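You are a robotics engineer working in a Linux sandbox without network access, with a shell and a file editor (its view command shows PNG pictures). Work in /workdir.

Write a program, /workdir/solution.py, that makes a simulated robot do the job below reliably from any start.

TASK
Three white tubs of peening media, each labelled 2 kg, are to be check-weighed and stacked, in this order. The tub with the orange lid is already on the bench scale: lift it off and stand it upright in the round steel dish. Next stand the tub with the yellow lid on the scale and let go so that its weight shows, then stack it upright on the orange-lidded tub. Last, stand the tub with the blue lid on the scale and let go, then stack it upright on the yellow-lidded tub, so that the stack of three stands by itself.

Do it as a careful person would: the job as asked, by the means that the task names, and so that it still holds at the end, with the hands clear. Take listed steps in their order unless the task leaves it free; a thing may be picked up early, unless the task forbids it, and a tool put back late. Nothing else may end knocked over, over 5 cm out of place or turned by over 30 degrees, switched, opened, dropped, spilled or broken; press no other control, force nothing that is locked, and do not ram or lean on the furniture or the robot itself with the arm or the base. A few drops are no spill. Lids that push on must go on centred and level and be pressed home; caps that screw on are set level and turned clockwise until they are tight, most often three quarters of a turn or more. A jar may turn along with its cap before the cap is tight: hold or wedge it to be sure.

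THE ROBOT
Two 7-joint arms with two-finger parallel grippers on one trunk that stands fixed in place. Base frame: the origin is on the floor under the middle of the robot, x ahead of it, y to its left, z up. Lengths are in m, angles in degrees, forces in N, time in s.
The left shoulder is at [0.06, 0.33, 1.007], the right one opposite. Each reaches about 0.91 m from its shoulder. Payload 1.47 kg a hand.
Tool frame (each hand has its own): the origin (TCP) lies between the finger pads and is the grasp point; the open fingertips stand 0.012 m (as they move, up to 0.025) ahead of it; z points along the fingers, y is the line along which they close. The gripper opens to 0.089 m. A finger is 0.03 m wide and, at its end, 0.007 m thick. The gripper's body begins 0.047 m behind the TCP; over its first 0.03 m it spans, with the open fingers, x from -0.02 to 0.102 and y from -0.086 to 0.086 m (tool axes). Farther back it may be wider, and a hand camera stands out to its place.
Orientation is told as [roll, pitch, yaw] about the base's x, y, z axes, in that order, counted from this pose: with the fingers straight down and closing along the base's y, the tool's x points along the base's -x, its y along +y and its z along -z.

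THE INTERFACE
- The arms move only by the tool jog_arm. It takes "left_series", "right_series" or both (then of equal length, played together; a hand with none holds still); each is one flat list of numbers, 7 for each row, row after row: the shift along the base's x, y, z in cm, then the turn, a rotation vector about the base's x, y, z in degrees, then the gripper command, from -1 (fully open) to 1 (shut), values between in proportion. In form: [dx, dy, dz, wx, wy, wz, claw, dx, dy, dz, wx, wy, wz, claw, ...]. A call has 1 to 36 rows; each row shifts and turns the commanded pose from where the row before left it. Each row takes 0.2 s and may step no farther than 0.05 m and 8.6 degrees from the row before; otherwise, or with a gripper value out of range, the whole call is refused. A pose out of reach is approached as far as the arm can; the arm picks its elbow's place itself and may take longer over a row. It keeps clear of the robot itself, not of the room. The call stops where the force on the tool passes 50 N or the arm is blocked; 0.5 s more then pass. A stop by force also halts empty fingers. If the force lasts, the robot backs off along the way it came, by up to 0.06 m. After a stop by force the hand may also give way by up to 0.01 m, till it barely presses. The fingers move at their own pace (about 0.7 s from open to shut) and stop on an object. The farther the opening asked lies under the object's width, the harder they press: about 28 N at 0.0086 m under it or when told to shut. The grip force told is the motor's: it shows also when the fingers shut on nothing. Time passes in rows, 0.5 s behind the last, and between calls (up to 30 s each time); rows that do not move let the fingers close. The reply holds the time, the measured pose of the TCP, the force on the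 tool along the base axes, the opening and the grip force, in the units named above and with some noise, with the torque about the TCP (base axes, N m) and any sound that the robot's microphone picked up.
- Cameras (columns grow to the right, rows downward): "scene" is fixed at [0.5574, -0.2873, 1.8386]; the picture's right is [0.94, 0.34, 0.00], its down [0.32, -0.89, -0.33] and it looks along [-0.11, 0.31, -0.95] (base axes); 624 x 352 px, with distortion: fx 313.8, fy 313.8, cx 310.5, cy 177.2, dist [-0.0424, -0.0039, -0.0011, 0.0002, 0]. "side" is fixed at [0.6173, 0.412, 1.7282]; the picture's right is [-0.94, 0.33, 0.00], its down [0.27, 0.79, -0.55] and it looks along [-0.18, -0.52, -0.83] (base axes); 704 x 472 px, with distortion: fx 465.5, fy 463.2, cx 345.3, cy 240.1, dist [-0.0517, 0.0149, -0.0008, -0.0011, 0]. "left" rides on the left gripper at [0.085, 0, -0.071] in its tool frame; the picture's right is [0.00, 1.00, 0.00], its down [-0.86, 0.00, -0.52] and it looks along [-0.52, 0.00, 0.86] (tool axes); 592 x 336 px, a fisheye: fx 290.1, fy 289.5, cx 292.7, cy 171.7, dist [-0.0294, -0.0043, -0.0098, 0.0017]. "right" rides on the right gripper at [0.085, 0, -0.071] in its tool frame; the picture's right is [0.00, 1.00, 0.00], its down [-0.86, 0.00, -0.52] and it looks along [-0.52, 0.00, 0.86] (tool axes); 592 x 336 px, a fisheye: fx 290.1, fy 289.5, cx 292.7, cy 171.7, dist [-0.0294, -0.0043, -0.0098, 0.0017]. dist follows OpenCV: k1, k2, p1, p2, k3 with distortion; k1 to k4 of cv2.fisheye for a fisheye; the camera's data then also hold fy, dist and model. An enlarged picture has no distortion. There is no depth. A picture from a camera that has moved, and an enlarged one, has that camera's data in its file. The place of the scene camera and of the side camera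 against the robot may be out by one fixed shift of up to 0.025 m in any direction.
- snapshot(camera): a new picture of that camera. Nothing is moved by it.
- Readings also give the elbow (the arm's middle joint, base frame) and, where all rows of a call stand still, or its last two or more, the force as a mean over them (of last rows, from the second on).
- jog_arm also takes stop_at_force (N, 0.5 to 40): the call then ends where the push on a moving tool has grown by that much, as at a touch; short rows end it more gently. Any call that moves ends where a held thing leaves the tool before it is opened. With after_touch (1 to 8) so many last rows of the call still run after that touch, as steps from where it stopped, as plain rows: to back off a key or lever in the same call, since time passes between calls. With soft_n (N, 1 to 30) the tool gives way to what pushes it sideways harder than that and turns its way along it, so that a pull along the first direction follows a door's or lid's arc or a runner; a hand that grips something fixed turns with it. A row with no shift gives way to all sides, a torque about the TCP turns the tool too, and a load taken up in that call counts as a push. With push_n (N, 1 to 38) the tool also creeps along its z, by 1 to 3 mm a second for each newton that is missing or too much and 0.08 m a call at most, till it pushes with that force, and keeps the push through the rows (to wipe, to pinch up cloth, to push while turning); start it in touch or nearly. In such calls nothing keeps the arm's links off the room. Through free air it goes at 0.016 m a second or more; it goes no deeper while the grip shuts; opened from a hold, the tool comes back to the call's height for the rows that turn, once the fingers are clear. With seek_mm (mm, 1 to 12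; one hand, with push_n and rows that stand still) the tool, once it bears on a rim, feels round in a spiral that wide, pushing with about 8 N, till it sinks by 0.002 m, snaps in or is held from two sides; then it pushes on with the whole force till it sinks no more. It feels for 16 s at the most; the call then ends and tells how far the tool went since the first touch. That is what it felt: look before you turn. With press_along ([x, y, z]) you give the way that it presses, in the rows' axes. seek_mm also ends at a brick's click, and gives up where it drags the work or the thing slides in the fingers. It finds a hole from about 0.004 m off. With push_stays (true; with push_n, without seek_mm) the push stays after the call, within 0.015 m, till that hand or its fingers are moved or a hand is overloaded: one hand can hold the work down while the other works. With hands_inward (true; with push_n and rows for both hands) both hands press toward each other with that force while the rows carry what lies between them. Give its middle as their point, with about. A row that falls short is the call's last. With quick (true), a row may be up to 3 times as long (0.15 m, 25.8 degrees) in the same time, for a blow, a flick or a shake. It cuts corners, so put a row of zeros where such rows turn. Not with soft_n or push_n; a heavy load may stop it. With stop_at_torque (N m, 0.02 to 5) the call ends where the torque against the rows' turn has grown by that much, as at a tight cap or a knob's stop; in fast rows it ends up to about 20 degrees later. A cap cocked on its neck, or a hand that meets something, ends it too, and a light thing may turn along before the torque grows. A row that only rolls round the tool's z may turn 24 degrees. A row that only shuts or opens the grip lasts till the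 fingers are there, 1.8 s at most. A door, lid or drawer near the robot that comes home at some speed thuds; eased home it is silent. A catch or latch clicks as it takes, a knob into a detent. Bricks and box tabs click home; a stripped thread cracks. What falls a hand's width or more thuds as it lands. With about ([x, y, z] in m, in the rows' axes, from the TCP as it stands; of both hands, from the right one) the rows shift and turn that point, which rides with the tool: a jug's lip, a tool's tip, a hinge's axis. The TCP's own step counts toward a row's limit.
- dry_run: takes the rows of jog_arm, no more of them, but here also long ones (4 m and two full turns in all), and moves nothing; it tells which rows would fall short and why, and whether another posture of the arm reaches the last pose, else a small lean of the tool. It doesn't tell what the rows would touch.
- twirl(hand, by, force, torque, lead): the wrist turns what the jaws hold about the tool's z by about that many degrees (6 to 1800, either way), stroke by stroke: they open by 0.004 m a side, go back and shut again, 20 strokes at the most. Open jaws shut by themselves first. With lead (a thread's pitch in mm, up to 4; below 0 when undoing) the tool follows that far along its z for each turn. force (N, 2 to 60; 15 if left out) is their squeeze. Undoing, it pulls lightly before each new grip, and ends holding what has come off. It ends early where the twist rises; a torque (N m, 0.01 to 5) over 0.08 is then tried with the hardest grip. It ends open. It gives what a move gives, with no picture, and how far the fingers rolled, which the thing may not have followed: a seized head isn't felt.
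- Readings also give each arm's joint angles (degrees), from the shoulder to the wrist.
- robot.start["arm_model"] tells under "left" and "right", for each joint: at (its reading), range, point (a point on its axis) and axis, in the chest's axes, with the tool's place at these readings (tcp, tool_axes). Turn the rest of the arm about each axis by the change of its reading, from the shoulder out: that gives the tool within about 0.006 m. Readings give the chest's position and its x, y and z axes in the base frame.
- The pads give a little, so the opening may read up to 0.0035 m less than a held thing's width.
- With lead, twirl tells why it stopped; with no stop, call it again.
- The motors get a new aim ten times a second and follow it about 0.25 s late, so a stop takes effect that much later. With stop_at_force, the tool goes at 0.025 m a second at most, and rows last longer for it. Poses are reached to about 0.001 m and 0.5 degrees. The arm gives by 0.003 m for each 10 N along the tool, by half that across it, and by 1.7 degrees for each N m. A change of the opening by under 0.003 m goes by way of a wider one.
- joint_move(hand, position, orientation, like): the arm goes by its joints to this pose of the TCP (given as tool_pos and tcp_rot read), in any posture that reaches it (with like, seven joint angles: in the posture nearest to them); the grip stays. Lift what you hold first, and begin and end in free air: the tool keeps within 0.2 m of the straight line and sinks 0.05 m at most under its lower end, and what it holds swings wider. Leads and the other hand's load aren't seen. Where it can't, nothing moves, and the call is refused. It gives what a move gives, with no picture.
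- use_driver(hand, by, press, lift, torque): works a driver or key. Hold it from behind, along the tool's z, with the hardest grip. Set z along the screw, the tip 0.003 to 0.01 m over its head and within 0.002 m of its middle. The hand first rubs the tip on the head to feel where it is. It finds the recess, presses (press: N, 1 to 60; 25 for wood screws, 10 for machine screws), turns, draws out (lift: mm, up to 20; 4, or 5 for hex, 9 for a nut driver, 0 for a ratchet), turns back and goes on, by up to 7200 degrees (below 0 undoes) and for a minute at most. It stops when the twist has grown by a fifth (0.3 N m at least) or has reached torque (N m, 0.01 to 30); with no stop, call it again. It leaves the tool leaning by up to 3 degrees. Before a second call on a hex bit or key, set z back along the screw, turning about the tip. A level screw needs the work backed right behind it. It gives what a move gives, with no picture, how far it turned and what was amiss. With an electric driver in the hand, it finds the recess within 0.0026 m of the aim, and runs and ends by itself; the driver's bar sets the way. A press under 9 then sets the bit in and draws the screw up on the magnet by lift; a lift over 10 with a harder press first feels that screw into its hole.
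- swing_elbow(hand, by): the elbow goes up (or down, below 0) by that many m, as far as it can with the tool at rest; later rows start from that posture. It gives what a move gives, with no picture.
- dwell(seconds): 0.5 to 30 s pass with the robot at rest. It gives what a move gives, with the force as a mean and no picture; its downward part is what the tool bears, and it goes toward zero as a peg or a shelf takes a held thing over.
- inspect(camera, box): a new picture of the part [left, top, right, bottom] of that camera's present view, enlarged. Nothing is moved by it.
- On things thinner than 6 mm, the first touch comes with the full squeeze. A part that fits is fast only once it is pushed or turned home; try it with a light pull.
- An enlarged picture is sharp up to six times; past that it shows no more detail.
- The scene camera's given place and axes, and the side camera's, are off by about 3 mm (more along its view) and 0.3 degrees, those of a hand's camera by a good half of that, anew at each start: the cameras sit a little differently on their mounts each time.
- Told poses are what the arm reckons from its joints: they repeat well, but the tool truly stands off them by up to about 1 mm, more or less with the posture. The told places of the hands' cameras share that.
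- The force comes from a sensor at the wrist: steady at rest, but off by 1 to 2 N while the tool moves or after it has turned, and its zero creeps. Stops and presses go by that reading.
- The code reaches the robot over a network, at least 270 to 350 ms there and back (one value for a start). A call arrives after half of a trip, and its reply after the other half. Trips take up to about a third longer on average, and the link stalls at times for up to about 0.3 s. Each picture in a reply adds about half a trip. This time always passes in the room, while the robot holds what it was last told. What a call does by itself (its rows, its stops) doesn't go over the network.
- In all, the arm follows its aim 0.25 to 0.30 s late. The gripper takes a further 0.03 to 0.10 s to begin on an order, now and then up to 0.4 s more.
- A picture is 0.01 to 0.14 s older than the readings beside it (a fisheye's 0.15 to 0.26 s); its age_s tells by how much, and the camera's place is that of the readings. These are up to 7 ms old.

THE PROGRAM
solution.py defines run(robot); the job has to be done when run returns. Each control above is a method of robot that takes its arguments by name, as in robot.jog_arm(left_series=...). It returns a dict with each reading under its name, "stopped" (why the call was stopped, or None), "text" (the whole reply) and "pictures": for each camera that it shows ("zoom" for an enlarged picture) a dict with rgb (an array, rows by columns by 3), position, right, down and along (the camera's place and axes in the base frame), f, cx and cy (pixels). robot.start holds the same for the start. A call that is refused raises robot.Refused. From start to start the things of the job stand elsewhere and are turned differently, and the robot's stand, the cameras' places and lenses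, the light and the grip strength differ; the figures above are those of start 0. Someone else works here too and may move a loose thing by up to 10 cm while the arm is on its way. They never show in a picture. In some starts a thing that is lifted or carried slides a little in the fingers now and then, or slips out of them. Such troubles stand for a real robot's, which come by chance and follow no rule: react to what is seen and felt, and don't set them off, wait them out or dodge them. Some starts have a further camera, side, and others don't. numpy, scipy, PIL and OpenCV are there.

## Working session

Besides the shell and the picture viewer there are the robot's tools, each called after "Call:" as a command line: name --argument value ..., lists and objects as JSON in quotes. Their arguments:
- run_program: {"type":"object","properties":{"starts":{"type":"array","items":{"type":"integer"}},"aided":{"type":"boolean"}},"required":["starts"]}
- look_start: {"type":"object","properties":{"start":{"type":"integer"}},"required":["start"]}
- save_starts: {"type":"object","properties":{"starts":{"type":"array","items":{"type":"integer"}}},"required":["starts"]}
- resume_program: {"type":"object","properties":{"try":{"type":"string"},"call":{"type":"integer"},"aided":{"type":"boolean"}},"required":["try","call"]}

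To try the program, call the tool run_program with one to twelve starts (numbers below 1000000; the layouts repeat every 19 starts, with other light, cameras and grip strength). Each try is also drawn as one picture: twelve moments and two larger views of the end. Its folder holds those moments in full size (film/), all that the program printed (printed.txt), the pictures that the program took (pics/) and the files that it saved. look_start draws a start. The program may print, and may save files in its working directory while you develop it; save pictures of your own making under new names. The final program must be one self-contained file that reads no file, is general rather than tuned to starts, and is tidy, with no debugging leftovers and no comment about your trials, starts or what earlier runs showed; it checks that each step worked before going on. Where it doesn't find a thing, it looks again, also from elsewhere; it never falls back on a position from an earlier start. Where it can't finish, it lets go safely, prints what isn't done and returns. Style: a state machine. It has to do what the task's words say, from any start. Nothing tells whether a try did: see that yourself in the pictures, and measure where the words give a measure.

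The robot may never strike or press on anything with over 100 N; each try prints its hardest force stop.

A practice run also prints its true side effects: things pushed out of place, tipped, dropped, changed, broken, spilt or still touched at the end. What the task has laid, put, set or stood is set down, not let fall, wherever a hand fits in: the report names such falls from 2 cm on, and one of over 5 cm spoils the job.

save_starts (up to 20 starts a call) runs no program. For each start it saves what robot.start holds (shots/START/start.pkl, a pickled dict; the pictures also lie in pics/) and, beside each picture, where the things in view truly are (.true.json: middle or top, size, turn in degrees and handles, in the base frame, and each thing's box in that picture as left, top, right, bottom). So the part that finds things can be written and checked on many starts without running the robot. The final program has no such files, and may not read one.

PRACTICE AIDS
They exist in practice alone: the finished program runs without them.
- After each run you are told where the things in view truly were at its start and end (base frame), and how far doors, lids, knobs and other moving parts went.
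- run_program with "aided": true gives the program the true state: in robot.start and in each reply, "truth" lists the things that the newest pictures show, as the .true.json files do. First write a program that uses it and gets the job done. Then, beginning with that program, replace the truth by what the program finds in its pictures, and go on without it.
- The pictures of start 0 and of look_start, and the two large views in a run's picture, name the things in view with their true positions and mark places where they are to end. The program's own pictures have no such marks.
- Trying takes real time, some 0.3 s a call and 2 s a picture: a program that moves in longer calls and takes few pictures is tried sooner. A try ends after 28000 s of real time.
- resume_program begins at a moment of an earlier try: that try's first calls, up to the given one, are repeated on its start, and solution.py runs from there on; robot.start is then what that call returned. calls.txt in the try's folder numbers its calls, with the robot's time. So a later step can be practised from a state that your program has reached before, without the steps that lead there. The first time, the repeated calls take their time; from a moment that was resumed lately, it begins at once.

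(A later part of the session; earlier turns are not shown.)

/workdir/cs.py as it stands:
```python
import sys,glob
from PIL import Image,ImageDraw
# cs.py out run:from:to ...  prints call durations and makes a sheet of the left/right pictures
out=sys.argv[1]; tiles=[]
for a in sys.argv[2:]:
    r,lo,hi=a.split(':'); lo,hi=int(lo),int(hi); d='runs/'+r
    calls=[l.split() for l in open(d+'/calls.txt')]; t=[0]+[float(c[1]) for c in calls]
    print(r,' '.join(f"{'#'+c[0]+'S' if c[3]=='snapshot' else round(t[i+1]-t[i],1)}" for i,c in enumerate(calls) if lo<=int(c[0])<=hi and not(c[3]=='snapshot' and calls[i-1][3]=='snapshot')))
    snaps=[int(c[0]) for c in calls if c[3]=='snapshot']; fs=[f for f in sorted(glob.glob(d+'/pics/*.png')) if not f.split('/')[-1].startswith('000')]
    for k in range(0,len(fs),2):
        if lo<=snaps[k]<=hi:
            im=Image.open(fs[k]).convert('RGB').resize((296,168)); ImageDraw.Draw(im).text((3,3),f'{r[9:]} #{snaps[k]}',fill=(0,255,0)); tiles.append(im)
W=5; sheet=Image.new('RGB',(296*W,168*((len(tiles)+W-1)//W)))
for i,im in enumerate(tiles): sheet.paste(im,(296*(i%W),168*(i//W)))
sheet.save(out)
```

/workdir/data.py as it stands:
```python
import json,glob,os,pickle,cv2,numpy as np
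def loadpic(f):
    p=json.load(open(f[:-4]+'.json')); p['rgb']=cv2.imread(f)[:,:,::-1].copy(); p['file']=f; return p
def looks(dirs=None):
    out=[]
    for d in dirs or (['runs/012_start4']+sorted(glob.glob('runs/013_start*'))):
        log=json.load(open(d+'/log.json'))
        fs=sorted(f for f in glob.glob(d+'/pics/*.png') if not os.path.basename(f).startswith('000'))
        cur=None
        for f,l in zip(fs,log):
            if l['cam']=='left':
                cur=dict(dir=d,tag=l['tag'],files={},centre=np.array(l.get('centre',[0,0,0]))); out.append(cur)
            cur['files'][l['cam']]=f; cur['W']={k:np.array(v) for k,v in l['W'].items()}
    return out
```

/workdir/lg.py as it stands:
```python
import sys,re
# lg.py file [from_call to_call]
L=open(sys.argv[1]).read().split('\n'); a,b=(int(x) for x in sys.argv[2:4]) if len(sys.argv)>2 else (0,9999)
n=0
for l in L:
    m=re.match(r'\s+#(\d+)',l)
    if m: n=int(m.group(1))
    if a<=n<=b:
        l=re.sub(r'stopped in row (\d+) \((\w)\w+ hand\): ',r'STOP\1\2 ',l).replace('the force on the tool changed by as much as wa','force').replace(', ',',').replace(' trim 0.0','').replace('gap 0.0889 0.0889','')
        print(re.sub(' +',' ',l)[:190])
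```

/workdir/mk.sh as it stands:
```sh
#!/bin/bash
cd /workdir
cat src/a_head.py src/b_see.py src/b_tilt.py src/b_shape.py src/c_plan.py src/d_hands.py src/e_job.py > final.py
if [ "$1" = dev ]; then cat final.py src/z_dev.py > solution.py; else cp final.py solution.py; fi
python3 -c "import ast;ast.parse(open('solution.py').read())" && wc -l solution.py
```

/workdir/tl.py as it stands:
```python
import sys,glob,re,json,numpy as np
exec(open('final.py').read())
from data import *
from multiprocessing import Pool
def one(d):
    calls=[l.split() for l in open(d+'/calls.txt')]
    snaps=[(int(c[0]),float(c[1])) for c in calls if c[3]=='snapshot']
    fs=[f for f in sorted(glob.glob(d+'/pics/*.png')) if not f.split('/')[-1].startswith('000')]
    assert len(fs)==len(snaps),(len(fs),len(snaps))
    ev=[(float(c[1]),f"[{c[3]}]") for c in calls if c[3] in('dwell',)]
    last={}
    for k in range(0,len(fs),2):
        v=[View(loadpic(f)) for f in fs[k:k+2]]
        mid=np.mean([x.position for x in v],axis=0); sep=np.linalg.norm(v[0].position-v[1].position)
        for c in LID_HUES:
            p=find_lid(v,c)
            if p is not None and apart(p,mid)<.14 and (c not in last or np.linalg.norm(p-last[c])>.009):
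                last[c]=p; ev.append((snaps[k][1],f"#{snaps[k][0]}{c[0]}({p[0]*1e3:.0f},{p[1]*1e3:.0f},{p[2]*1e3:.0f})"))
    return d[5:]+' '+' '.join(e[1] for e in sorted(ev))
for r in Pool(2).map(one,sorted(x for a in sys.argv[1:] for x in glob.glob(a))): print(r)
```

```bash
cd /workdir && python3 lg.py runs/056_start89/log.txt 143 166; python3 lg.py runs/056_start86/log.txt 147 161; python3 lg.py runs/056_start87/log.txt 180 193;  python3 lg.py runs/056_start88/log.txt 143 158
```

```text
 #143 t=293.3 tcp[564,-207,1014] F[[-3.2,1.6,-4.6],[3.2,-1.7,-15.4]] gap 0.0785 0.08 true [564,-193,1033] tilt 16 
 #144 t=295.0 tcp[564,-206,1013] F[[-2.3,1.1,-7.7],[2.5,-1.3,-12.4]] gap 0.0785 0.08 trim 2.7 true [563,-193,1033] tilt 16 
carry blue scale done 4
 #147 t=299.8 tcp[528,-85,1012] F[[-2.3,1.3,-13.3],[2.1,-1.5,-7.4]] gap 0.078 0.08 trim 2.7 true [527,-72,1032] tilt 16 
 #148 t=301.4 tcp[528,-86,1012] F[[-3.2,1.2,-11.2],[2.9,-1.2,-9.4]] gap 0.078 0.08 trim 1.2 true [528,-72,1032] tilt 16 
lower blue scale done 4
 #151 t=304.9 tcp[528,-86,1012] F[[-3.1,1.8,-11.3],[3.0,-1.8,-9.2]] gap 0.078 0.08 trim 1.2 true [528,-72,1032] tilt 16 
 #152 t=307.4 tcp[528,-86,990] F[[-2.0,1.6,-7.7],[1.5,-1.0,-9.7]] gap 0.078 0.08 trim 1.2 true [528,-73,1009] tilt 16 STOP8r the force on the tool changed by as much as 
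 #153 t=309.1 tcp[528,-87,990] F[[-2.8,1.7,-7.3],[2.3,-1.7,-10.1]] gap 0.078 0.08 trim 1.2 true [528,-74,1008] tilt 15 STOP4r the force on the tool changed by as much as 
 #154 t=310.8 tcp[528,-87,990] F[[-2.7,2.0,-6.5],[2.1,-1.5,-10.8]] gap 0.078 0.08 trim 1.2 true [528,-75,1007] tilt 14 STOP4r the force on the tool changed by as much as 
 #155 t=312.5 tcp[528,-87,990] F[[-3.0,1.7,-6.7],[2.6,-1.7,-10.5]] gap 0.078 0.08 trim 1.2 true [528,-75,1007] tilt 14 STOP4r the force on the tool changed by as much as 
 #156 t=314.1 tcp[528,-87,990] F[[-2.9,2.3,-6.4],[2.9,-1.2,-10.9]] gap 0.078 0.08 trim 1.2 true [528,-75,1006] tilt 13 STOP4r the force on the tool changed by as much as 
 #157 t=315.7 tcp[528,-87,990] F[[-2.1,1.7,-7.1],[2.6,-1.8,-11.3]] gap 0.078 0.08 trim 1.2 true [528,-75,1006] tilt 13 STOP4r the force on the tool changed by as much as 
 #158 t=317.4 tcp[528,-87,990] F[[-2.7,2.0,-6.3],[1.8,-1.5,-10.6]] gap 0.078 0.0795 trim 1.2 true [528,-76,1006] tilt 13 STOP4r the force on the tool changed by as much as 
 #159 t=319.0 tcp[528,-87,990] F[[-2.7,1.7,-6.3],[2.2,-1.8,-11.1]] gap 0.078 0.0795 trim 1.2 true [529,-76,1005] tilt 13 STOP4r the force on the tool changed by as much as 
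 #160 t=320.6 tcp[528,-87,990] F[[-2.1,1.5,-5.8],[2.1,-1.8,-11.6]] gap 0.078 0.0795 trim 1.2 true [529,-76,1005] tilt 12 STOP4r the force on the tool changed by as much as 
 #161 t=322.2 tcp[529,-87,990] F[[-1.0,0.7,-7.3],[0.4,-0.7,-11.7]] gap 0.078 0.0795 trim 1.2 true [530,-77,1004] tilt 12 STOP4r the force on the tool changed by as much as 
 #162 t=323.8 tcp[529,-87,990] F[[1.1,1.3,-5.5],[-1.3,-0.1,-9.2]] gap 0.078 0.0795 trim 1.2 true [530,-77,1004] tilt 12 STOP4r the force on the tool changed by as much as 
 #163 t=325.9 tcp[529,-87,990] F[[-0.3,2.2,-2.0],[-0.2,-0.8,-5.9]] gap 0.078 0.0795 trim 1.2 true [530,-77,1003] tilt 12 
 #164 t=328.1 tcp[529,-87,989] F[[0.5,2.2,1.4],[-1.6,-0.0,2.1]] gap 0.078 0.0795 trim 1.2 true [530,-77,1003] tilt 11 
release blue scale done 4
 !! MOVED blue [530,-77,1003] [525,-79,988] tilt 0
 #165 t=330.9 tcp[528,-87,989] F[[0.5,0.1,-0.5],[-0.2,0.4,-0.7]] gap 0.0887 0.0887 trim 1.2 
 #166 t=334.6 tcp[527,-86,1037] F[[-0.2,-0.0,-0.1],[0.0,0.3,-0.2]] gap 0.0887 0.0887 
 sees blue [529,-87,995] err [4,-8,7]
verify blue scale done 4
 #147 t=309.0 tcp[619,-205,975] F[[-1.3,0.9,-2.0],[1.0,-0.7,-18.3]] gap 0.0773 0.0801 true [620,-193,996] tilt 15 
 #148 t=310.7 tcp[618,-205,974] F[[-0.3,0.8,-9.1],[0.2,-0.8,-11.4]] gap 0.0766 0.0801 trim 4.0 true [620,-193,996] tilt 15 
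carry blue scale done 4
 #149 t=313.2 tcp[619,-205,1011] F[[1.9,-1.3,-11.5],[-1.8,1.4,-8.7]] gap 0.0763 0.0801 trim 4.0 true [620,-192,1033] tilt 16 
carry blue scale done 4
 #152 t=318.8 tcp[577,-84,1011] F[[0.7,1.7,-9.1],[-0.7,-1.6,-11.3]] gap 0.0745 0.0801 trim 4.0 true [577,-72,1032] tilt 16 
lower blue scale done 4
 #155 t=322.6 tcp[575,-85,1012] F[[1.4,1.9,-8.5],[-1.3,-1.8,-12.1]] gap 0.0745 0.0801 trim 4.0 true [575,-73,1032] tilt 16 
 #156 t=325.2 tcp[575,-84,991] F[[2.3,0.3,-8.5],[-2.6,0.1,-8.5]] gap 0.0745 0.0801 trim 4.0 true [575,-73,1012] tilt 16 STOP9r the force on the tool changed by as much as 
 #157 t=326.9 tcp[576,-84,991] F[[2.2,-1.0,-7.8],[-2.7,1.2,-7.5]] gap 0.0745 0.0801 trim 4.0 true [576,-73,1011] tilt 16 STOP4r the force on the tool changed by as much as 
 #158 t=329.0 tcp[576,-84,991] F[[2.7,-0.8,-4.0],[-3.5,1.1,-4.3]] gap 0.0745 0.0801 trim 4.0 true [576,-73,1011] tilt 16 
 #159 t=331.1 tcp[576,-84,991] F[[2.6,0.1,-0.3],[-3.8,0.6,-1.2]] gap 0.0745 0.0801 trim 4.0 true [576,-73,1011] tilt 16 
release blue scale done 4
 !! MOVED blue [576,-73,1011] [570,-67,988] tilt 0
 #160 t=333.6 tcp[576,-84,991] F[[0.4,-0.2,-0.4],[-0.6,0.4,-0.6]] trim 4.0 
 #161 t=337.3 tcp[574,-86,1037] F[[0.2,0.0,-0.1],[-0.2,0.4,0.2]] 
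 sees blue [576,-84,996] err [6,-17,8]
verify blue scale done 4
 #180 t=368.3 tcp[626,-256,975] F[[-1.2,-0.6,-10.3],[1.0,0.8,-10.0]] gap 0.0784 0.0804 trim 1.9 true [628,-247,997] tilt 14 
carry blue scale done 4
 #181 t=370.9 tcp[626,-256,1012] F[[1.8,-1.8,-10.7],[-1.9,2.1,-9.6]] gap 0.078 0.0804 trim 1.9 true [628,-246,1034] tilt 14 
carry blue scale done 4
 #184 t=376.3 tcp[579,-134,1012] F[[0.7,-2.1,-12.6],[-0.8,2.4,-7.8]] gap 0.078 0.0804 trim 1.9 true [580,-124,1034] tilt 14 
lower blue scale done 4
 #187 t=379.8 tcp[577,-135,1013] F[[1.5,-2.7,-11.4],[-1.3,3.1,-8.5]] gap 0.0776 0.0804 trim 1.9 true [578,-125,1034] tilt 14 
 #188 t=382.4 tcp[577,-135,988] F[[1.6,-2.6,-9.7],[-1.4,2.8,-7.3]] gap 0.0776 0.0804 trim 1.9 true [578,-125,1009] tilt 14 STOP9r the force on the tool changed by as much as 
 #189 t=384.1 tcp[577,-135,988] F[[0.3,-2.8,-6.9],[-1.1,3.0,-7.2]] gap 0.0776 0.0804 trim 1.9 true [578,-125,1009] tilt 14 STOP4l the force on the tool changed by as much as w 
 #190 t=386.2 tcp[577,-135,988] F[[0.1,-1.7,-3.5],[-1.9,2.7,-3.5]] gap 0.0776 0.0804 trim 1.9 true [578,-125,1009] tilt 14 
 #191 t=388.2 tcp[577,-135,988] F[[0.2,-0.9,1.3],[-2.2,2.4,-0.2]] gap 0.0776 0.0804 trim 1.9 true [578,-125,1009] tilt 14 
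release blue scale done 4
 !! MOVED blue [578,-125,1009] [573,-122,988] tilt 0
 #192 t=390.7 tcp[577,-136,988] F[[0.3,-0.0,-0.1],[-0.6,0.6,-1.0]] gap 0.0888 0.0888 trim 1.9 
 #193 t=394.4 tcp[576,-136,1034] F[[-0.3,-0.1,0.1],[0.0,0.2,0.3]] gap 0.0888 0.0888 
 sees blue [578,-135,993] err [5,-13,5]
verify blue scale done 4
 #143 t=303.6 tcp[511,-258,974] F[[-3.3,1.4,-7.0],[3.0,-1.7,-12.0]] gap 0.0765 0.0804 trim 1.9 true [511,-247,990] tilt 14 
carry blue scale done 4
 #144 t=306.2 tcp[511,-259,1012] F[[-4.5,2.4,-5.7],[4.5,-2.2,-14.8]] gap 0.0765 0.0804 trim 1.9 true [511,-248,1026] tilt 13 
 #145 t=307.9 tcp[512,-258,1010] F[[-3.4,2.0,-8.4],[3.5,-1.8,-12.2]] gap 0.0765 0.0804 trim 4.2 true [512,-248,1025] tilt 13 
carry blue scale done 4
 #148 t=311.5 tcp[521,-199,1014] F[[-0.5,-0.0,-1.2],[0.7,2.0,0.3]] gap 0.0 0.0699 trim 4.2 true [514,-191,988] tilt 1 STOP7l the held thing left the tool; the commanded p 
 #149 t=313.5 tcp[521,-202,1016] F[[0.0,0.1,0.1],[1.9,-4.4,7.0]] gap 0.0885 0.0615 true [513,-189,988] tilt 0 
 #150 t=316.2 tcp[515,-191,1043] F[[0.2,-0.0,-0.1],[2.0,-4.6,7.8]] gap 0.0885 0.0615 true [512,-189,988] tilt 0 
turn_back blue scale done 4
go_on blue scale done 4
carry blue scale done 4
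 #151 t=317.8 tcp[514,-196,1053] F[[-0.1,-1.7,-1.1],[0.7,-0.0,-1.1]] gap 0.0885 0.0 true [502,-176,988] tilt 0 STOP4r the held thing left the tool; the commanded 
release blue scale done 4
 #152 t=319.8 tcp[514,-194,1053] F[[0.2,0.0,-0.2],[0.1,0.1,-0.1]] gap 0.0885 0.0888 
 #153 t=323.5 tcp[514,-196,1108] F[[0.2,0.0,-0.1],[0.2,0.3,-0.1]] gap 0.0885 0.0888 
 sees blue [519,-207,1021] err [17,-31,33]
verify blue scale done 4
 sees blue [503,-174,983] err [1,2,-5]
next_step blue scale done 4
check_goal blue yellow done 4
 #156 t=331.5 tcp[548,60,1265] F[[0.4,0.1,-0.4],[-1.0,1.4,0.1]] gap 0.0885 0.0888 
 sees orange [550,61,984] err [1,1,0]
 sees yellow [550,61,1104] err [1,0,0]
 sees dish [550,62,889] err [0,2,-3]
approach blue yellow done 4
```

```bash
cd /workdir && ./mk.sh && awk 'length>120' solution.py; python3 -m pyflakes solution.py 2>&1 | head; diff fallback_v4.py solution.py; md5sum solution.py
```

```text
1291 solution.py
python3.13: No module named pyflakes
819,821c819,822
<     def beside_dish(self, tub):
<         near = apart(self.places[tub], self.places["dish"]) < DISH_RADIUS + TUB_RADIUS + 0.02
<         return near and not self.covers(tub, "dish")
---
>     def astray(self, tub, support):
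>         """Whether a tub has dropped on its way to the stack, where it may lean or stand against the dish."""
>         near_dish = apart(self.places[tub], self.places["dish"]) < DISH_RADIUS + TUB_RADIUS + 0.02
>         return (near_dish or support in LID_HUES) and not self.covers(tub, support) and not self.covers(tub, "scale")
1013c1014
<             if share < 0.22 or above < -0.01:
---
>             if share < 0.22 or above < -0.02:
1065c1066
<         """Take up the first step that is not done.  A tub that has dropped against the dish is first stood clear."""
---
>         """Take up the first step that is not done.  A tub gone astray is first stood on the scale, for a sound grip."""
1080c1081
<         if self.support == "dish" and self.scene.beside_dish(self.tub):
---
>         if self.scene.astray(self.tub, self.support) and not self.scene.covered("scale"):
1158c1159
<         if not (hands.follow([self.way[0].hover()], 0.05) and hands.follow([self.way[0]], 0.025, stop_at_force=6)):
---
>         if not hands.follow([self.way[0].hover()], 0.05):
1159a1161,1166
>         if not hands.follow([self.way[0]], 0.025, stop_at_force=6):
>             short = hands.centre()[2] - self.way[0].centre[2]
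>             if short > PAD_DEPTH / 2:
>                 return self.release
>             self.way[:2] = [stance.shifted((short + 0.001) * UP) for stance in self.way[:2]]
>             hands.follow([self.way[0]], 0.025, stop_at_force=6)  # a finger has met the shoulder of a leaning tub
1235c1242,1243
<         lid = hands.centre() if lid is None else lid
---
>         if lid is None:  # it has tilted, and so has slid down in the fingers
>             lid = hands.centre() - 0.75 * PAD_DEPTH * UP
1240c1248
<         self.set_down = self.feel_down(seat[2]) and hands.centre()[2] < seat[2] + 0.01
---
>         self.set_down = self.feel_down(seat[2]) and hands.centre()[2] < seat[2] + 0.012
6aff15b45687b64e53ebc7259771415f  solution.py
```

Call:
run_program --starts '[113,114,115,116,117,118,119,120,121,122,123,124]' --aided false

```text
start 113: the program ran to its end; ended at 364 s after 173 calls; force stops 0; side effects: none; picture: runs/057_start113/film.png
truly, at the start (base frame, m): coarse steel shot tub middle [0.58, -0.07, 0.928], turned -90.0 degrees; steel parts dish middle [0.6, 0.11, 0.871], turned -90.0 degrees; fine steel shot tub middle [0.6, 0.25, 0.91], turned -90.0 degrees; bench scale middle [0.58, -0.07, 0.859], turned -90.0 degrees; ceramic bead tub middle [0.59, -0.23, 0.91], turned -90.0 degrees; bench scale tare button middle [0.494, -0.125, 0.869], slid to -0.0 (shut 0.0, open 0.002)
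truly, at the end (base frame, m): coarse steel shot tub middle [0.599, 0.11, 0.924], turned -80.0 degrees; steel parts dish middle [0.6, 0.11, 0.871], turned -90.0 degrees; fine steel shot tub middle [0.598, 0.111, 1.044], turned -90.0 degrees; bench scale middle [0.58, -0.07, 0.859], turned -90.0 degrees; ceramic bead tub middle [0.598, 0.113, 1.164], turned -110.0 degrees; bench scale tare button middle [0.494, -0.125, 0.869], slid to -0.0 (shut 0.0, open 0.002)
truly, parts that move: bench scale tare button slides from 0 (shut) to 2 (open) mm: -0 at the start, -0 to -0 on the way, -0 at the end; start button slides from 0 (shut) to 4 (open) mm: -0 at the start, -0 to -0 on the way, -0 at the end; stop button slides from 0 (shut) to 4 (open) mm: -0 at the start, -0 to -0 on the way, -0 at the end
Done: the tubs are weighed and stand stacked in the dish.

start 114: the program ran to its end; ended at 418 s after 200 calls; force stops 0; side effects: none; picture: runs/057_start114/film.png
truly, at the start (base frame, m): coarse steel shot tub middle [0.63, -0.12, 0.928], turned -90.0 degrees; steel parts dish middle [0.65, 0.06, 0.871], turned -90.0 degrees; fine steel shot tub middle [0.65, 0.2, 0.91], turned -90.0 degrees; bench scale middle [0.63, -0.12, 0.859], turned -90.0 degrees; ceramic bead tub middle [0.64, -0.28, 0.91], turned -90.0 degrees; bench scale tare button middle [0.544, -0.175, 0.869], slid to -0.0 (shut 0.0, open 0.002)
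truly, at the end (base frame, m): coarse steel shot tub middle [0.65, 0.06, 0.924], turned -50.0 degrees; steel parts dish middle [0.65, 0.06, 0.871], turned -90.0 degrees; fine steel shot tub middle [0.65, 0.059, 1.044], turned -55.0 degrees; bench scale middle [0.63, -0.12, 0.859], turned -90.0 degrees; ceramic bead tub middle [0.648, 0.059, 1.164], turned -103.0 degrees; bench scale tare button middle [0.544, -0.175, 0.869], slid to -0.0 (shut 0.0, open 0.002)
truly, parts that move: bench scale tare button slides from 0 (shut) to 2 (open) mm: -0 at the start, -0 to -0 on the way, -0 at the end; stop button slides from 0 (shut) to 4 (open) mm: -0 at the start, -0 to -0 on the way, -0 at the end; start button slides from 0 (shut) to 4 (open) mm: -0 at the start, -0 to -0 on the way, -0 at the end
Done: the tubs are weighed and stand stacked in the dish.

start 115: the program ran to its end; ended at 355 s after 168 calls; force stops 0; side effects: none; picture: runs/057_start115/film.png
truly, at the start (base frame, m): coarse steel shot tub middle [0.58, -0.12, 0.928], turned -90.0 degrees; steel parts dish middle [0.6, 0.06, 0.871], turned -90.0 degrees; fine steel shot tub middle [0.6, 0.2, 0.91], turned -90.0 degrees; bench scale middle [0.58, -0.12, 0.859], turned -90.0 degrees; ceramic bead tub middle [0.59, -0.28, 0.91], turned -90.0 degrees; bench scale tare button middle [0.494, -0.175, 0.869], slid to -0.0 (shut 0.0, open 0.002)
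truly, at the end (base frame, m): coarse steel shot tub middle [0.598, 0.059, 0.924], turned -95.0 degrees; steel parts dish middle [0.6, 0.06, 0.871], turned -90.0 degrees; fine steel shot tub middle [0.598, 0.06, 1.044], turned -41.0 degrees; bench scale middle [0.58, -0.12, 0.859], turned -90.0 degrees; ceramic bead tub middle [0.597, 0.062, 1.164], turned -103.0 degrees; bench scale tare button middle [0.494, -0.175, 0.869], slid to -0.0 (shut 0.0, open 0.002)
truly, parts that move: bench scale tare button slides from 0 (shut) to 2 (open) mm: -0 at the start, -0 to -0 on the way, -0 at the end; start button slides from 0 (shut) to 4 (open) mm: -0 at the start, -0 to -0 on the way, -0 at the end; stop button slides from 0 (shut) to 4 (open) mm: -0 at the start, -0 to -0 on the way, -0 at the end
Done: the tubs are weighed and stand stacked in the dish.

start 116: the program ran to its end; ended at 410 s after 191 calls; force stops 0; side effects: none; picture: runs/057_start116/film.png
truly, at the start (base frame, m): coarse steel shot tub middle [0.53, -0.12, 0.928], turned -90.0 degrees; steel parts dish middle [0.55, 0.06, 0.871], turned -90.0 degrees; fine steel shot tub middle [0.55, 0.2, 0.91], turned -90.0 degrees; bench scale middle [0.53, -0.12, 0.859], turned -90.0 degrees; ceramic bead tub middle [0.54, -0.28, 0.91], turned -90.0 degrees
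truly, at the end (base frame, m): coarse steel shot tub middle [0.549, 0.06, 0.924], turned -75.0 degrees; steel parts dish middle [0.55, 0.06, 0.871], turned -90.0 degrees; fine steel shot tub middle [0.55, 0.061, 1.044], turned -43.0 degrees; bench scale middle [0.53, -0.12, 0.859], turned -90.0 degrees; ceramic bead tub middle [0.548, 0.062, 1.164], turned -111.0 degrees; bench scale tare button middle [0.444, -0.175, 0.869], slid to -0.0 (shut 0.0, open 0.002)
truly, parts that move: bench scale tare button slides from 0 (shut) to 2 (open) mm: -0 at the start, -0 to -0 on the way, -0 at the end; main switch turns from 0 (shut) to 90 (open) degrees: 90 at the start, 90 to 90 on the way, 90 at the end; start button slides from 0 (shut) to 4 (open) mm: -0 at the start, -0 to -0 on the way, -0 at the end; stop button slides from 0 (shut) to 4 (open) mm: -0 at the start, -0 to -0 on the way, -0 at the end
Done: the tubs are weighed and stand stacked in the dish.

start 117: the program ran to its end; ended at 359 s after 178 calls; force stops 0; side effects: none; picture: runs/057_start117/film.png
truly, at the start (base frame, m): coarse steel shot tub middle [0.53, -0.07, 0.928], turned -90.0 degrees; steel parts dish middle [0.55, 0.11, 0.871], turned -90.0 degrees; fine steel shot tub middle [0.55, 0.25, 0.91], turned -90.0 degrees; bench scale middle [0.53, -0.07, 0.859], turned -90.0 degrees; ceramic bead tub middle [0.54, -0.23, 0.91], turned -90.0 degrees; bench scale tare button middle [0.444, -0.125, 0.869], slid to -0.0 (shut 0.0, open 0.002)
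truly, at the end (base frame, m): coarse steel shot tub middle [0.549, 0.111, 0.924], turned -75.0 degrees; steel parts dish middle [0.55, 0.11, 0.871], turned -90.0 degrees; fine steel shot tub middle [0.548, 0.111, 1.044], turned -100.0 degrees; bench scale middle [0.53, -0.07, 0.859], turned -90.0 degrees; ceramic bead tub middle [0.547, 0.112, 1.164], turned -110.0 degrees; bench scale tare button middle [0.444, -0.125, 0.869], slid to -0.0 (shut 0.0, open 0.002)
truly, parts that move: bench scale tare button slides from 0 (shut) to 2 (open) mm: -0 at the start, -0 to -0 on the way, -0 at the end; stop button slides from 0 (shut) to 4 (open) mm: -0 at the start, -0 to -0 on the way, -0 at the end; start button slides from 0 (shut) to 4 (open) mm: -0 at the start, -0 to -0 on the way, -0 at the end
Done: the tubs are weighed and stand stacked in the dish.

start 118: the program ran to its end; ended at 345 s after 164 calls; force stops 0; side effects: none; picture: runs/057_start118/film.png
truly, at the start (base frame, m): coarse steel shot tub middle [0.63, -0.07, 0.928], turned -90.0 degrees; steel parts dish middle [0.65, 0.11, 0.871], turned -90.0 degrees; fine steel shot tub middle [0.65, 0.25, 0.91], turned -90.0 degrees; bench scale middle [0.63, -0.07, 0.859], turned -90.0 degrees; ceramic bead tub middle [0.64, -0.23, 0.91], turned -90.0 degrees
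truly, at the end (base frame, m): coarse steel shot tub middle [0.649, 0.11, 0.924], turned -90.0 degrees; steel parts dish middle [0.65, 0.11, 0.871], turned -90.0 degrees; fine steel shot tub middle [0.648, 0.11, 1.044], turned -45.0 degrees; bench scale middle [0.63, -0.07, 0.859], turned -90.0 degrees; ceramic bead tub middle [0.648, 0.111, 1.164], turned -109.0 degrees; bench scale tare button middle [0.544, -0.125, 0.869], slid to -0.0 (shut 0.0, open 0.002)
truly, parts that move: bench scale tare button slides from 0 (shut) to 2 (open) mm: -0 at the start, -0 to -0 on the way, -0 at the end; start button slides from 0 (shut) to 4 (open) mm: -0 at the start, -0 to -0 on the way, -0 at the end; stop button slides from 0 (shut) to 4 (open) mm: -0 at the start, -0 to -0 on the way, -0 at the end
Done: the tubs are weighed and stand stacked in the dish.

start 119: the program ran to its end; ended at 405 s after 185 calls; force stops 0; side effects: none; picture: runs/057_start119/film.png
truly, at the start (base frame, m): coarse steel shot tub middle [0.58, -0.07, 0.928], turned -90.0 degrees; steel parts dish middle [0.6, 0.11, 0.871], turned -90.0 degrees; fine steel shot tub middle [0.6, 0.25, 0.91], turned -90.0 degrees; bench scale middle [0.58, -0.07, 0.859], turned -90.0 degrees; ceramic bead tub middle [0.59, -0.23, 0.91], turned -90.0 degrees
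truly, at the end (base frame, m): coarse steel shot tub middle [0.598, 0.109, 0.924], turned -80.0 degrees; steel parts dish middle [0.6, 0.11, 0.871], turned -90.0 degrees; fine steel shot tub middle [0.597, 0.108, 1.044], turned -50.0 degrees; bench scale middle [0.58, -0.07, 0.859], turned -90.0 degrees; ceramic bead tub middle [0.595, 0.109, 1.164], turned -125.0 degrees; bench scale tare button middle [0.494, -0.125, 0.869], slid to -0.0 (shut 0.0, open 0.002)
truly, parts that move: bench scale tare button slides from 0 (shut) to 2 (open) mm: -0 at the start, -0 to -0 on the way, -0 at the end; start button slides from 0 (shut) to 4 (open) mm: -0 at the start, -0 to -0 on the way, -0 at the end; main switch turns from 0 (shut) to 90 (open) degrees: 90 at the start, 90 to 90 on the way, 90 at the end; stop button slides from 0 (shut) to 4 (open) mm: -0 at the start, -0 to -0 on the way, -0 at the end
Done: the tubs are weighed and stand stacked in the dish.

start 120: the program ran to its end; ended at 342 s after 160 calls; force stops 0; side effects: none; picture: runs/057_start120/film.png
truly, at the start (base frame, m): coarse steel shot tub middle [0.58, -0.12, 0.928], turned -90.0 degrees; steel parts dish middle [0.6, 0.06, 0.871], turned -90.0 degrees; fine steel shot tub middle [0.6, 0.2, 0.91], turned -90.0 degrees; bench scale middle [0.58, -0.12, 0.859], turned -90.0 degrees; ceramic bead tub middle [0.59, -0.28, 0.91], turned -90.0 degrees; bench scale tare button middle [0.494, -0.175, 0.869], slid to -0.0 (shut 0.0, open 0.002)
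truly, at the end (base frame, m): coarse steel shot tub middle [0.599, 0.059, 0.924], turned -90.0 degrees; steel parts dish middle [0.6, 0.06, 0.871], turned -90.0 degrees; fine steel shot tub middle [0.598, 0.058, 1.044], turned -40.0 degrees; bench scale middle [0.58, -0.12, 0.859], turned -90.0 degrees; ceramic bead tub middle [0.599, 0.059, 1.164], turned -116.0 degrees; bench scale tare button middle [0.494, -0.175, 0.869], slid to -0.0 (shut 0.0, open 0.002)
truly, parts that move: bench scale tare button slides from 0 (shut) to 2 (open) mm: -0 at the start, -0 to -0 on the way, -0 at the end; start button slides from 0 (shut) to 4 (open) mm: -0 at the start, -0 to -0 on the way, -0 at the end; stop button slides from 0 (shut) to 4 (open) mm: -0 at the start, -0 to -0 on the way, -0 at the end
Done: the tubs are weighed and stand stacked in the dish.

start 121: the program ran to its end; ended at 345 s after 160 calls; force stops 0; side effects: none; picture: runs/057_start121/film.png
truly, at the start (base frame, m): coarse steel shot tub middle [0.53, -0.12, 0.928], turned -90.0 degrees; steel parts dish middle [0.55, 0.06, 0.871], turned -90.0 degrees; fine steel shot tub middle [0.55, 0.2, 0.91], turned -90.0 degrees; bench scale middle [0.53, -0.12, 0.859], turned -90.0 degrees; ceramic bead tub middle [0.54, -0.28, 0.91], turned -90.0 degrees; bench scale tare button middle [0.444, -0.175, 0.869], slid to -0.0 (shut 0.0, open 0.002)
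truly, at the end (base frame, m): coarse steel shot tub middle [0.551, 0.062, 0.924], turned -75.0 degrees; steel parts dish middle [0.551, 0.06, 0.871], turned -90.0 degrees; fine steel shot tub middle [0.554, 0.067, 1.044], turned -45.0 degrees; bench scale middle [0.53, -0.12, 0.859], turned -90.0 degrees; ceramic bead tub middle [0.554, 0.065, 1.164], turned -96.0 degrees; bench scale tare button middle [0.444, -0.175, 0.869], slid to -0.0 (shut 0.0, open 0.002)
truly, parts that move: bench scale tare button slides from 0 (shut) to 2 (open) mm: -0 at the start, -0 to -0 on the way, -0 at the end; main switch turns from 0 (shut) to 90 (open) degrees: 90 at the start, 90 to 90 on the way, 90 at the end; time dial turns from 0 (shut) to 135 (open) degrees: 45 at the start, 45 to 45 on the way, 45 at the end; start button slides from 0 (shut) to 4 (open) mm: -0 at the start, -0 to -0 on the way, -0 at the end; stop button slides from 0 (shut) to 4 (open) mm: -0 at the start, -0 to -0 on the way, -0 at the end
Done: the tubs are weighed and stand stacked in the dish.

start 122: the program ran to its end; ended at 392 s after 184 calls; force stops 0; side effects: none; picture: runs/057_start122/film.png
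truly, at the start (base frame, m): coarse steel shot tub middle [0.53, -0.07, 0.928], turned -90.0 degrees; steel parts dish middle [0.55, 0.11, 0.871], turned -90.0 degrees; fine steel shot tub middle [0.55, 0.25, 0.91], turned -90.0 degrees; bench scale middle [0.53, -0.07, 0.859], turned -90.0 degrees; ceramic bead tub middle [0.54, -0.23, 0.91], turned -90.0 degrees
truly, at the end (base frame, m): coarse steel shot tub middle [0.549, 0.109, 0.924], turned -74.0 degrees; steel parts dish middle [0.55, 0.11, 0.871], turned -90.0 degrees; fine steel shot tub middle [0.548, 0.109, 1.044], turned -122.0 degrees; bench scale middle [0.53, -0.07, 0.859], turned -90.0 degrees; ceramic bead tub middle [0.549, 0.105, 1.164], turned -113.0 degrees; bench scale tare button middle [0.444, -0.125, 0.869], slid to -0.0 (shut 0.0, open 0.002)
truly, parts that move: bench scale tare button slides from 0 (shut) to 2 (open) mm: -0 at the start, -0 to -0 on the way, -0 at the end; start button slides from 0 (shut) to 4 (open) mm: -0 at the start, -0 to -0 on the way, -0 at the end; stop button slides from 0 (shut) to 4 (open) mm: -0 at the start, -0 to -0 on the way, -0 at the end
Done: the tubs are weighed and stand stacked in the dish.

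start 123: the program ran to its end; ended at 336 s after 161 calls; force stops 0; side effects: none; picture: runs/057_start123/film.png
truly, at the start (base frame, m): coarse steel shot tub middle [0.63, -0.07, 0.928], turned -90.0 degrees; steel parts dish middle [0.65, 0.11, 0.871], turned -90.0 degrees; fine steel shot tub middle [0.65, 0.25, 0.91], turned -90.0 degrees; bench scale middle [0.63, -0.07, 0.859], turned -90.0 degrees; ceramic bead tub middle [0.64, -0.23, 0.91], turned -90.0 degrees; bench scale tare button middle [0.544, -0.125, 0.869], slid to -0.0 (shut 0.0, open 0.002)
truly, at the end (base frame, m): coarse steel shot tub middle [0.648, 0.11, 0.924], turned -91.0 degrees; steel parts dish middle [0.65, 0.11, 0.871], turned -90.0 degrees; fine steel shot tub middle [0.648, 0.11, 1.044], turned -75.0 degrees; bench scale middle [0.63, -0.07, 0.859], turned -90.0 degrees; ceramic bead tub middle [0.647, 0.111, 1.164], turned -109.0 degrees; bench scale tare button middle [0.544, -0.125, 0.869], slid to -0.0 (shut 0.0, open 0.002)
truly, parts that move: bench scale tare button slides from 0 (shut) to 2 (open) mm: -0 at the start, -0 to -0 on the way, -0 at the end; start button slides from 0 (shut) to 4 (open) mm: -0 at the start, -0 to -0 on the way, -0 at the end; stop button slides from 0 (shut) to 4 (open) mm: -0 at the start, -0 to -0 on the way, -0 at the end
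Done: the tubs are weighed and stand stacked in the dish.

start 124: the program ran to its end; ended at 350 s after 169 calls; force stops 0; side effects: none; picture: runs/057_start124/film.png
truly, at the start (base frame, m): coarse steel shot tub middle [0.58, -0.07, 0.928], turned -90.0 degrees; steel parts dish middle [0.6, 0.11, 0.871], turned -90.0 degrees; fine steel shot tub middle [0.6, 0.25, 0.91], turned -90.0 degrees; bench scale middle [0.58, -0.07, 0.859], turned -90.0 degrees; ceramic bead tub middle [0.59, -0.23, 0.91], turned -90.0 degrees
truly, at the end (base frame, m): coarse steel shot tub middle [0.599, 0.111, 0.924], turned -80.0 degrees; steel parts dish middle [0.6, 0.11, 0.871], turned -90.0 degrees; fine steel shot tub middle [0.598, 0.109, 1.044], turned -90.0 degrees; bench scale middle [0.58, -0.07, 0.859], turned -90.0 degrees; ceramic bead tub middle [0.595, 0.108, 1.164], turned -110.0 degrees; bench scale tare button middle [0.494, -0.125, 0.869], slid to -0.0 (shut 0.0, open 0.002)
truly, parts that move: bench scale tare button slides from 0 (shut) to 2 (open) mm: -0 at the start, -0 to -0 on the way, -0 at the end; start button slides from 0 (shut) to 4 (open) mm: -0 at the start, -0 to -0 on the way, -0 at the end; stop button slides from 0 (shut) to 4 (open) mm: -0 at the start, -0 to -0 on the way, -0 at the end
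Done: the tubs are weighed and stand stacked in the dish.
```

```bash
cd /workdir && cp solution.py fallback_v5.py && OMP_NUM_THREADS=1 python3 tl.py 'runs/057*'
```

```text
057_start113 #3o(582,-70,986) #21o(587,-8,1036) #24o(599,112,1036) #33o(600,111,985) #39y(600,251,970) #47y(578,349,967) #69y(501,13,1017) #72y(577,-85,1017) [dwell] #81y(577,-85,989) #96y(584,-20,1133) #99y(600,112,1132) #109y(599,112,1104) #115b(591,-229,969) #128b(591,-229,1016) #131b(578,-83,1017) [dwell] #141b(579,-84,988) #157b(585,-20,1254) #161b(600,112,1253) #169b(599,113,1225)
057_start114 #6o(632,-119,982) #27o(635,-60,1033) #31o(648,62,1030) #41o(649,60,983) #47y(649,200,969) #64y(550,-41,1009) #67y(626,-137,1009) [dwell] #77y(627,-134,987) #93y(634,-69,1126) #97y(650,60,1123) #107y(649,59,1103) #113b(640,-280,968) #126b(638,-280,1009) #129b(627,-136,1012) [dwell] #140b(627,-135,986) #183b(611,-69,1247) #186b(651,59,1247) #196b(650,58,1221)
057_start115 #9o(581,-119,986) #21o(588,-56,1030) #24o(600,64,1031) #33o(600,60,982) #39y(601,199,968) #54y(505,-39,1013) #57y(582,-137,1013) [dwell] #67y(580,-136,986) #82y(587,-73,1123) #85y(600,57,1123) #95y(599,59,1102) #102b(591,-279,966) #119b(593,-278,1010) #123b(580,-133,1013) [dwell] #134b(578,-134,985) #150b(587,-67,1247) #154b(601,64,1247) #164b(598,62,1218)
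057_start116 #3o(530,-122,986) #22o(537,-57,1037) #25o(550,63,1036) #33o(549,62,984) #39y(550,200,970) #85y(451,-36,1014) #88y(527,-135,1013) [dwell] #98y(527,-135,987) #113y(535,-70,1132) #116y(550,61,1130) #126y(550,61,1103) #132b(539,-279,968) #144b(539,-280,1010) #147b(527,-135,1011) [dwell] #158b(527,-133,987) #174b(535,-67,1249) #178b(550,66,1248) #187b(548,64,1222)
057_start117 #3o(531,-72,986) #22o(537,-10,1038) #25o(549,110,1038) #33o(549,110,984) #39y(550,249,970) #47y(571,315,969) #67y(451,11,1016) #70y(527,-86,1016) [dwell] #80y(527,-86,988) #96y(533,-21,1127) #99y(548,110,1128) #108y(548,110,1103) #114b(540,-231,968) #126b(541,-231,1014) #132b(527,-85,1007) [dwell] #142b(528,-87,987) #162b(535,-17,1247) #165b(549,115,1247) #174b(548,112,1221)
057_start118 #15o(632,-71,989) #27o(613,-12,1037) #30o(652,109,1036) #39o(651,110,985) #45y(652,249,971) #58y(555,11,1017) #61y(634,-85,1017) [dwell] #71y(629,-85,989) #86y(638,-21,1134) #89y(653,110,1134) #98y(650,110,1105) #104b(642,-230,970) #116b(644,-229,1017) #119b(631,-82,1017) [dwell] #130b(630,-83,988) #148b(640,-19,1255) #151b(653,111,1254) #160b(651,111,1224)
057_start119 #3o(581,-72,986) #21o(585,-11,1039) #24o(598,108,1038) #32o(597,108,985) #38y(600,249,971) #63y(602,235,971) #79y(499,10,1014) #83y(576,-86,1013) [dwell] #92y(578,-86,989) #107y(584,-21,1133) #110y(597,109,1133) #118y(597,108,1105) #124b(590,-231,970) #139b(589,-229,1009) #143b(575,-84,1011) [dwell] #153b(576,-83,988) #169b(582,-20,1253) #173b(595,108,1254) #181b(596,108,1224)
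057_start120 #9o(580,-119,988) #22o(586,-58,1035) #25o(598,62,1035) #35o(599,60,984) #41y(600,201,970) #55y(501,-38,1016) #58y(579,-134,1016) [dwell] #67y(578,-134,988) #83y(584,-70,1130) #87y(598,60,1133) #95y(598,60,1104) #104b(511,-319,967) #116b(534,-256,1016) #119b(578,-133,1017) [dwell] #129b(577,-134,987) #145b(585,-69,1252) #148b(598,60,1255) #156b(598,60,1225)
057_start121 #3o(531,-122,988) #21o(536,-61,1036) #25o(549,59,1038) #35o(550,61,987) #41y(551,200,973) #56y(452,-39,1019) #59y(529,-136,1019) [dwell] #69y(529,-136,991) #84y(536,-70,1135) #87y(551,62,1135) #97y(551,63,1107) #103b(622,-265,970) #115b(621,-264,1023) #118b(529,-134,1021) [dwell] #128b(529,-136,990) #144b(537,-67,1255) #147b(555,69,1255) #156b(554,67,1226)
057_start122 #3o(531,-71,982) #24o(536,-9,1033) #27o(548,110,1030) #36o(549,110,980) #42y(550,250,966) #50y(470,236,966) #66y(449,9,1006) #70y(526,-88,1005) [dwell] #80y(528,-84,984) #95y(538,-17,1118) #99y(551,111,1118) #109y(547,109,1100) #118b(540,-229,964) #135b(540,-229,1006) #138b(531,-87,1008) [dwell] #148b(529,-85,983) #167b(539,-22,1238) #170b(551,107,1238) #180b(549,104,1218)
057_start123 #15o(633,-69,988) #27o(614,-9,1037) #31o(653,111,1036) #40o(651,111,984) #46y(653,251,970) #59y(555,10,1015) #62y(633,-86,1015) [dwell] #71y(631,-85,988) #86y(641,-21,1131) #89y(654,111,1131) #97y(651,111,1104) #103b(642,-228,969) #115b(644,-226,1016) #118b(631,-81,1016) [dwell] #129b(630,-82,987) #145b(640,-16,1253) #148b(654,114,1252) #157b(650,112,1224)
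057_start124 #3o(580,-72,987) #21o(588,-10,1040) #24o(600,110,1040) #34o(599,110,986) #40y(600,250,972) #43y(554,317,971) #59y(501,13,1019) #62y(577,-84,1019) [dwell] #72y(576,-86,990) #87y(585,-20,1131) #90y(600,111,1131) #100y(599,109,1106) #106b(591,-230,970) #118b(591,-229,1018) #124b(575,-81,1011) [dwell] #135b(576,-82,988) #151b(586,-19,1248) #154b(603,109,1245) #165b(597,107,1223)
```

View /workdir/runs/057_start114/film.png

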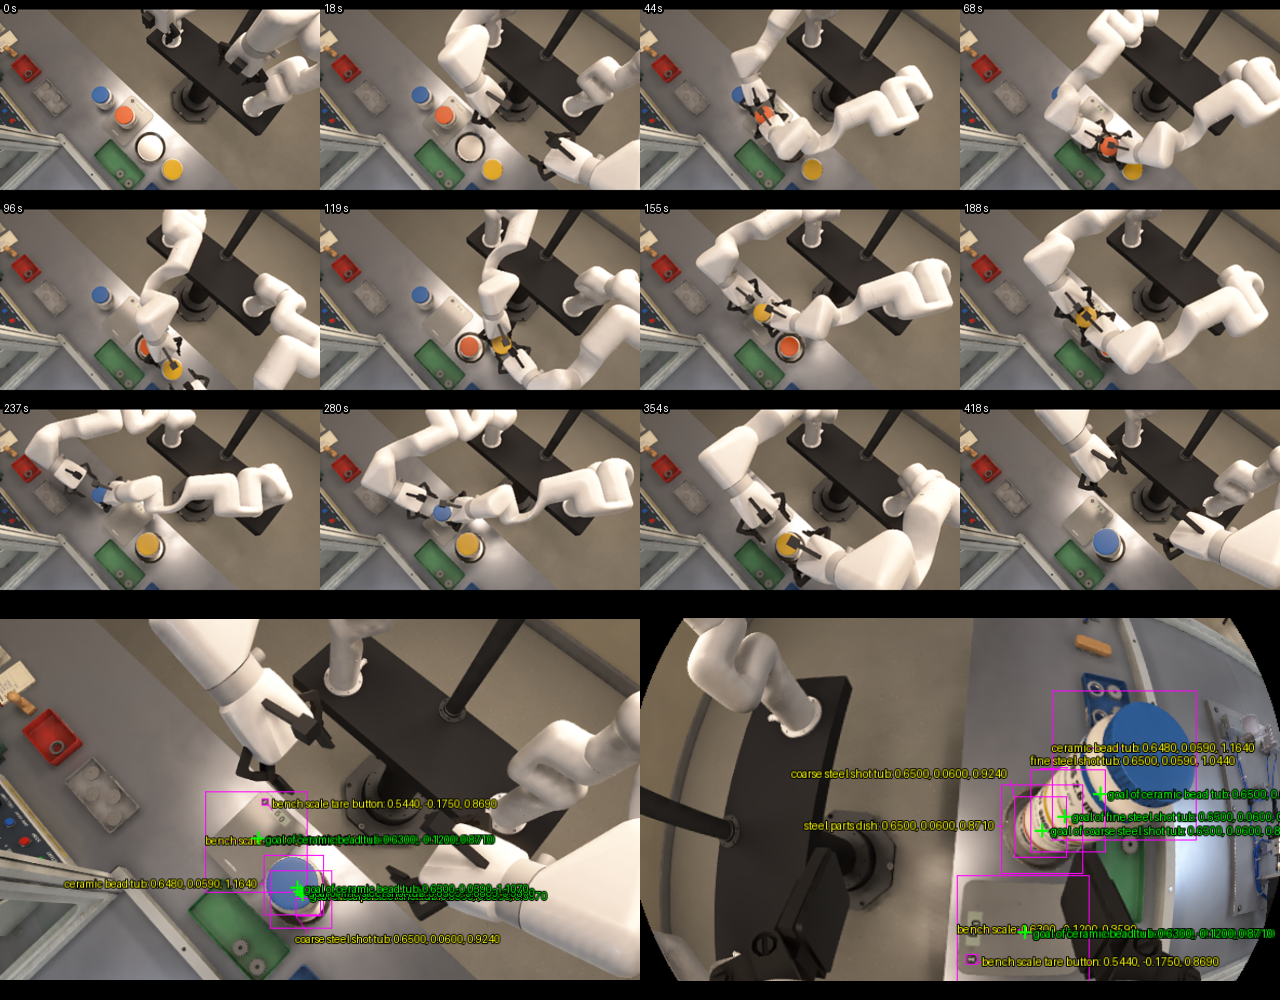

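```bash
cd /workdir && python3 cs.py pics/s57.png 057_start114:140:186 057_start116:39:88 057_start119:38:83; python3 cs.py pics/s57b.png 057_start113:39:72 057_start117:39:70 057_start122:42:70 057_start122:112:138 057_start115:100:123
```

```text
057_start114 #140S 8.3 #143S 7.4 #146S 2.2 5.1 #150S 2.2 2.7 4.0 1.9 2.6 3.7 3.1 2.1 2.1 2.1 2.0 2.1 2.1 2.8 3.5 #167S 8.4 #170S 8.0 #173S 2.3 4.8 #177S 2.4 2.6 4.3 4.9 #183S 4.0 #186S
057_start116 #39S 5.3 #42S 2.3 5.2 #46S 2.6 2.4 2.3 2.2 2.7 1.7 4.9 4.5 1.7 1.7 1.8 3.5 2.1 2.1 2.5 3.7 #64S 7.8 #67S 8.1 #70S 2.3 5.4 #74S 2.6 2.1 2.1 2.3 2.7 1.7 4.8 2.5 6.0 #85S 4.3 #88S
057_start119 #38S 4.5 #41S 2.4 5.3 #45S 2.3 2.7 4.6 2.1 3.5 2.0 2.7 1.8 3.8 2.1 2.1 2.1 2.1 2.1 2.8 2.2 #63S 9.2 #66S 7.1 #69S 2.5 5.2 #73S 2.3 2.7 4.1 6.3 #79S 4.1 1.9 #83S
057_start113 #39S 5.2 #42S 2.2 3.2 3.2 #47S 7.3 #50S 7.7 1.0 3.4 7.0 #56S 2.3 5.2 #60S 2.2 2.6 1.6 4.0 5.0 1.6 3.2 #69S 4.5 #72S
057_start117 #39S 5.0 #42S 2.2 3.1 3.2 #47S 6.4 #50S 7.7 #53S 2.3 5.3 #57S 2.4 2.7 1.6 3.7 1.6 4.9 1.6 2.9 #67S 4.9 #70S
057_start122 #42S 5.2 #45S 2.3 3.0 3.3 #50S 6.4 #53S 7.5 #56S 2.3 5.3 #60S 2.6 2.7 3.8 4.1 #66S 5.1 1.8 #70S
057_start122 #112S 7.6 1.9 2.6 6.4 #118S 2.7 #121S 2.3 5.3 #125S 2.7 2.0 2.3 2.3 2.7 1.7 2.5 1.6 #135S 4.3 #138S
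057_start115 8.6 6.1 #102S 2.6 #105S 2.3 5.3 #109S 2.7 2.5 2.3 2.0 2.7 1.7 2.4 1.7 #119S 4.7 1.7 #123S
```

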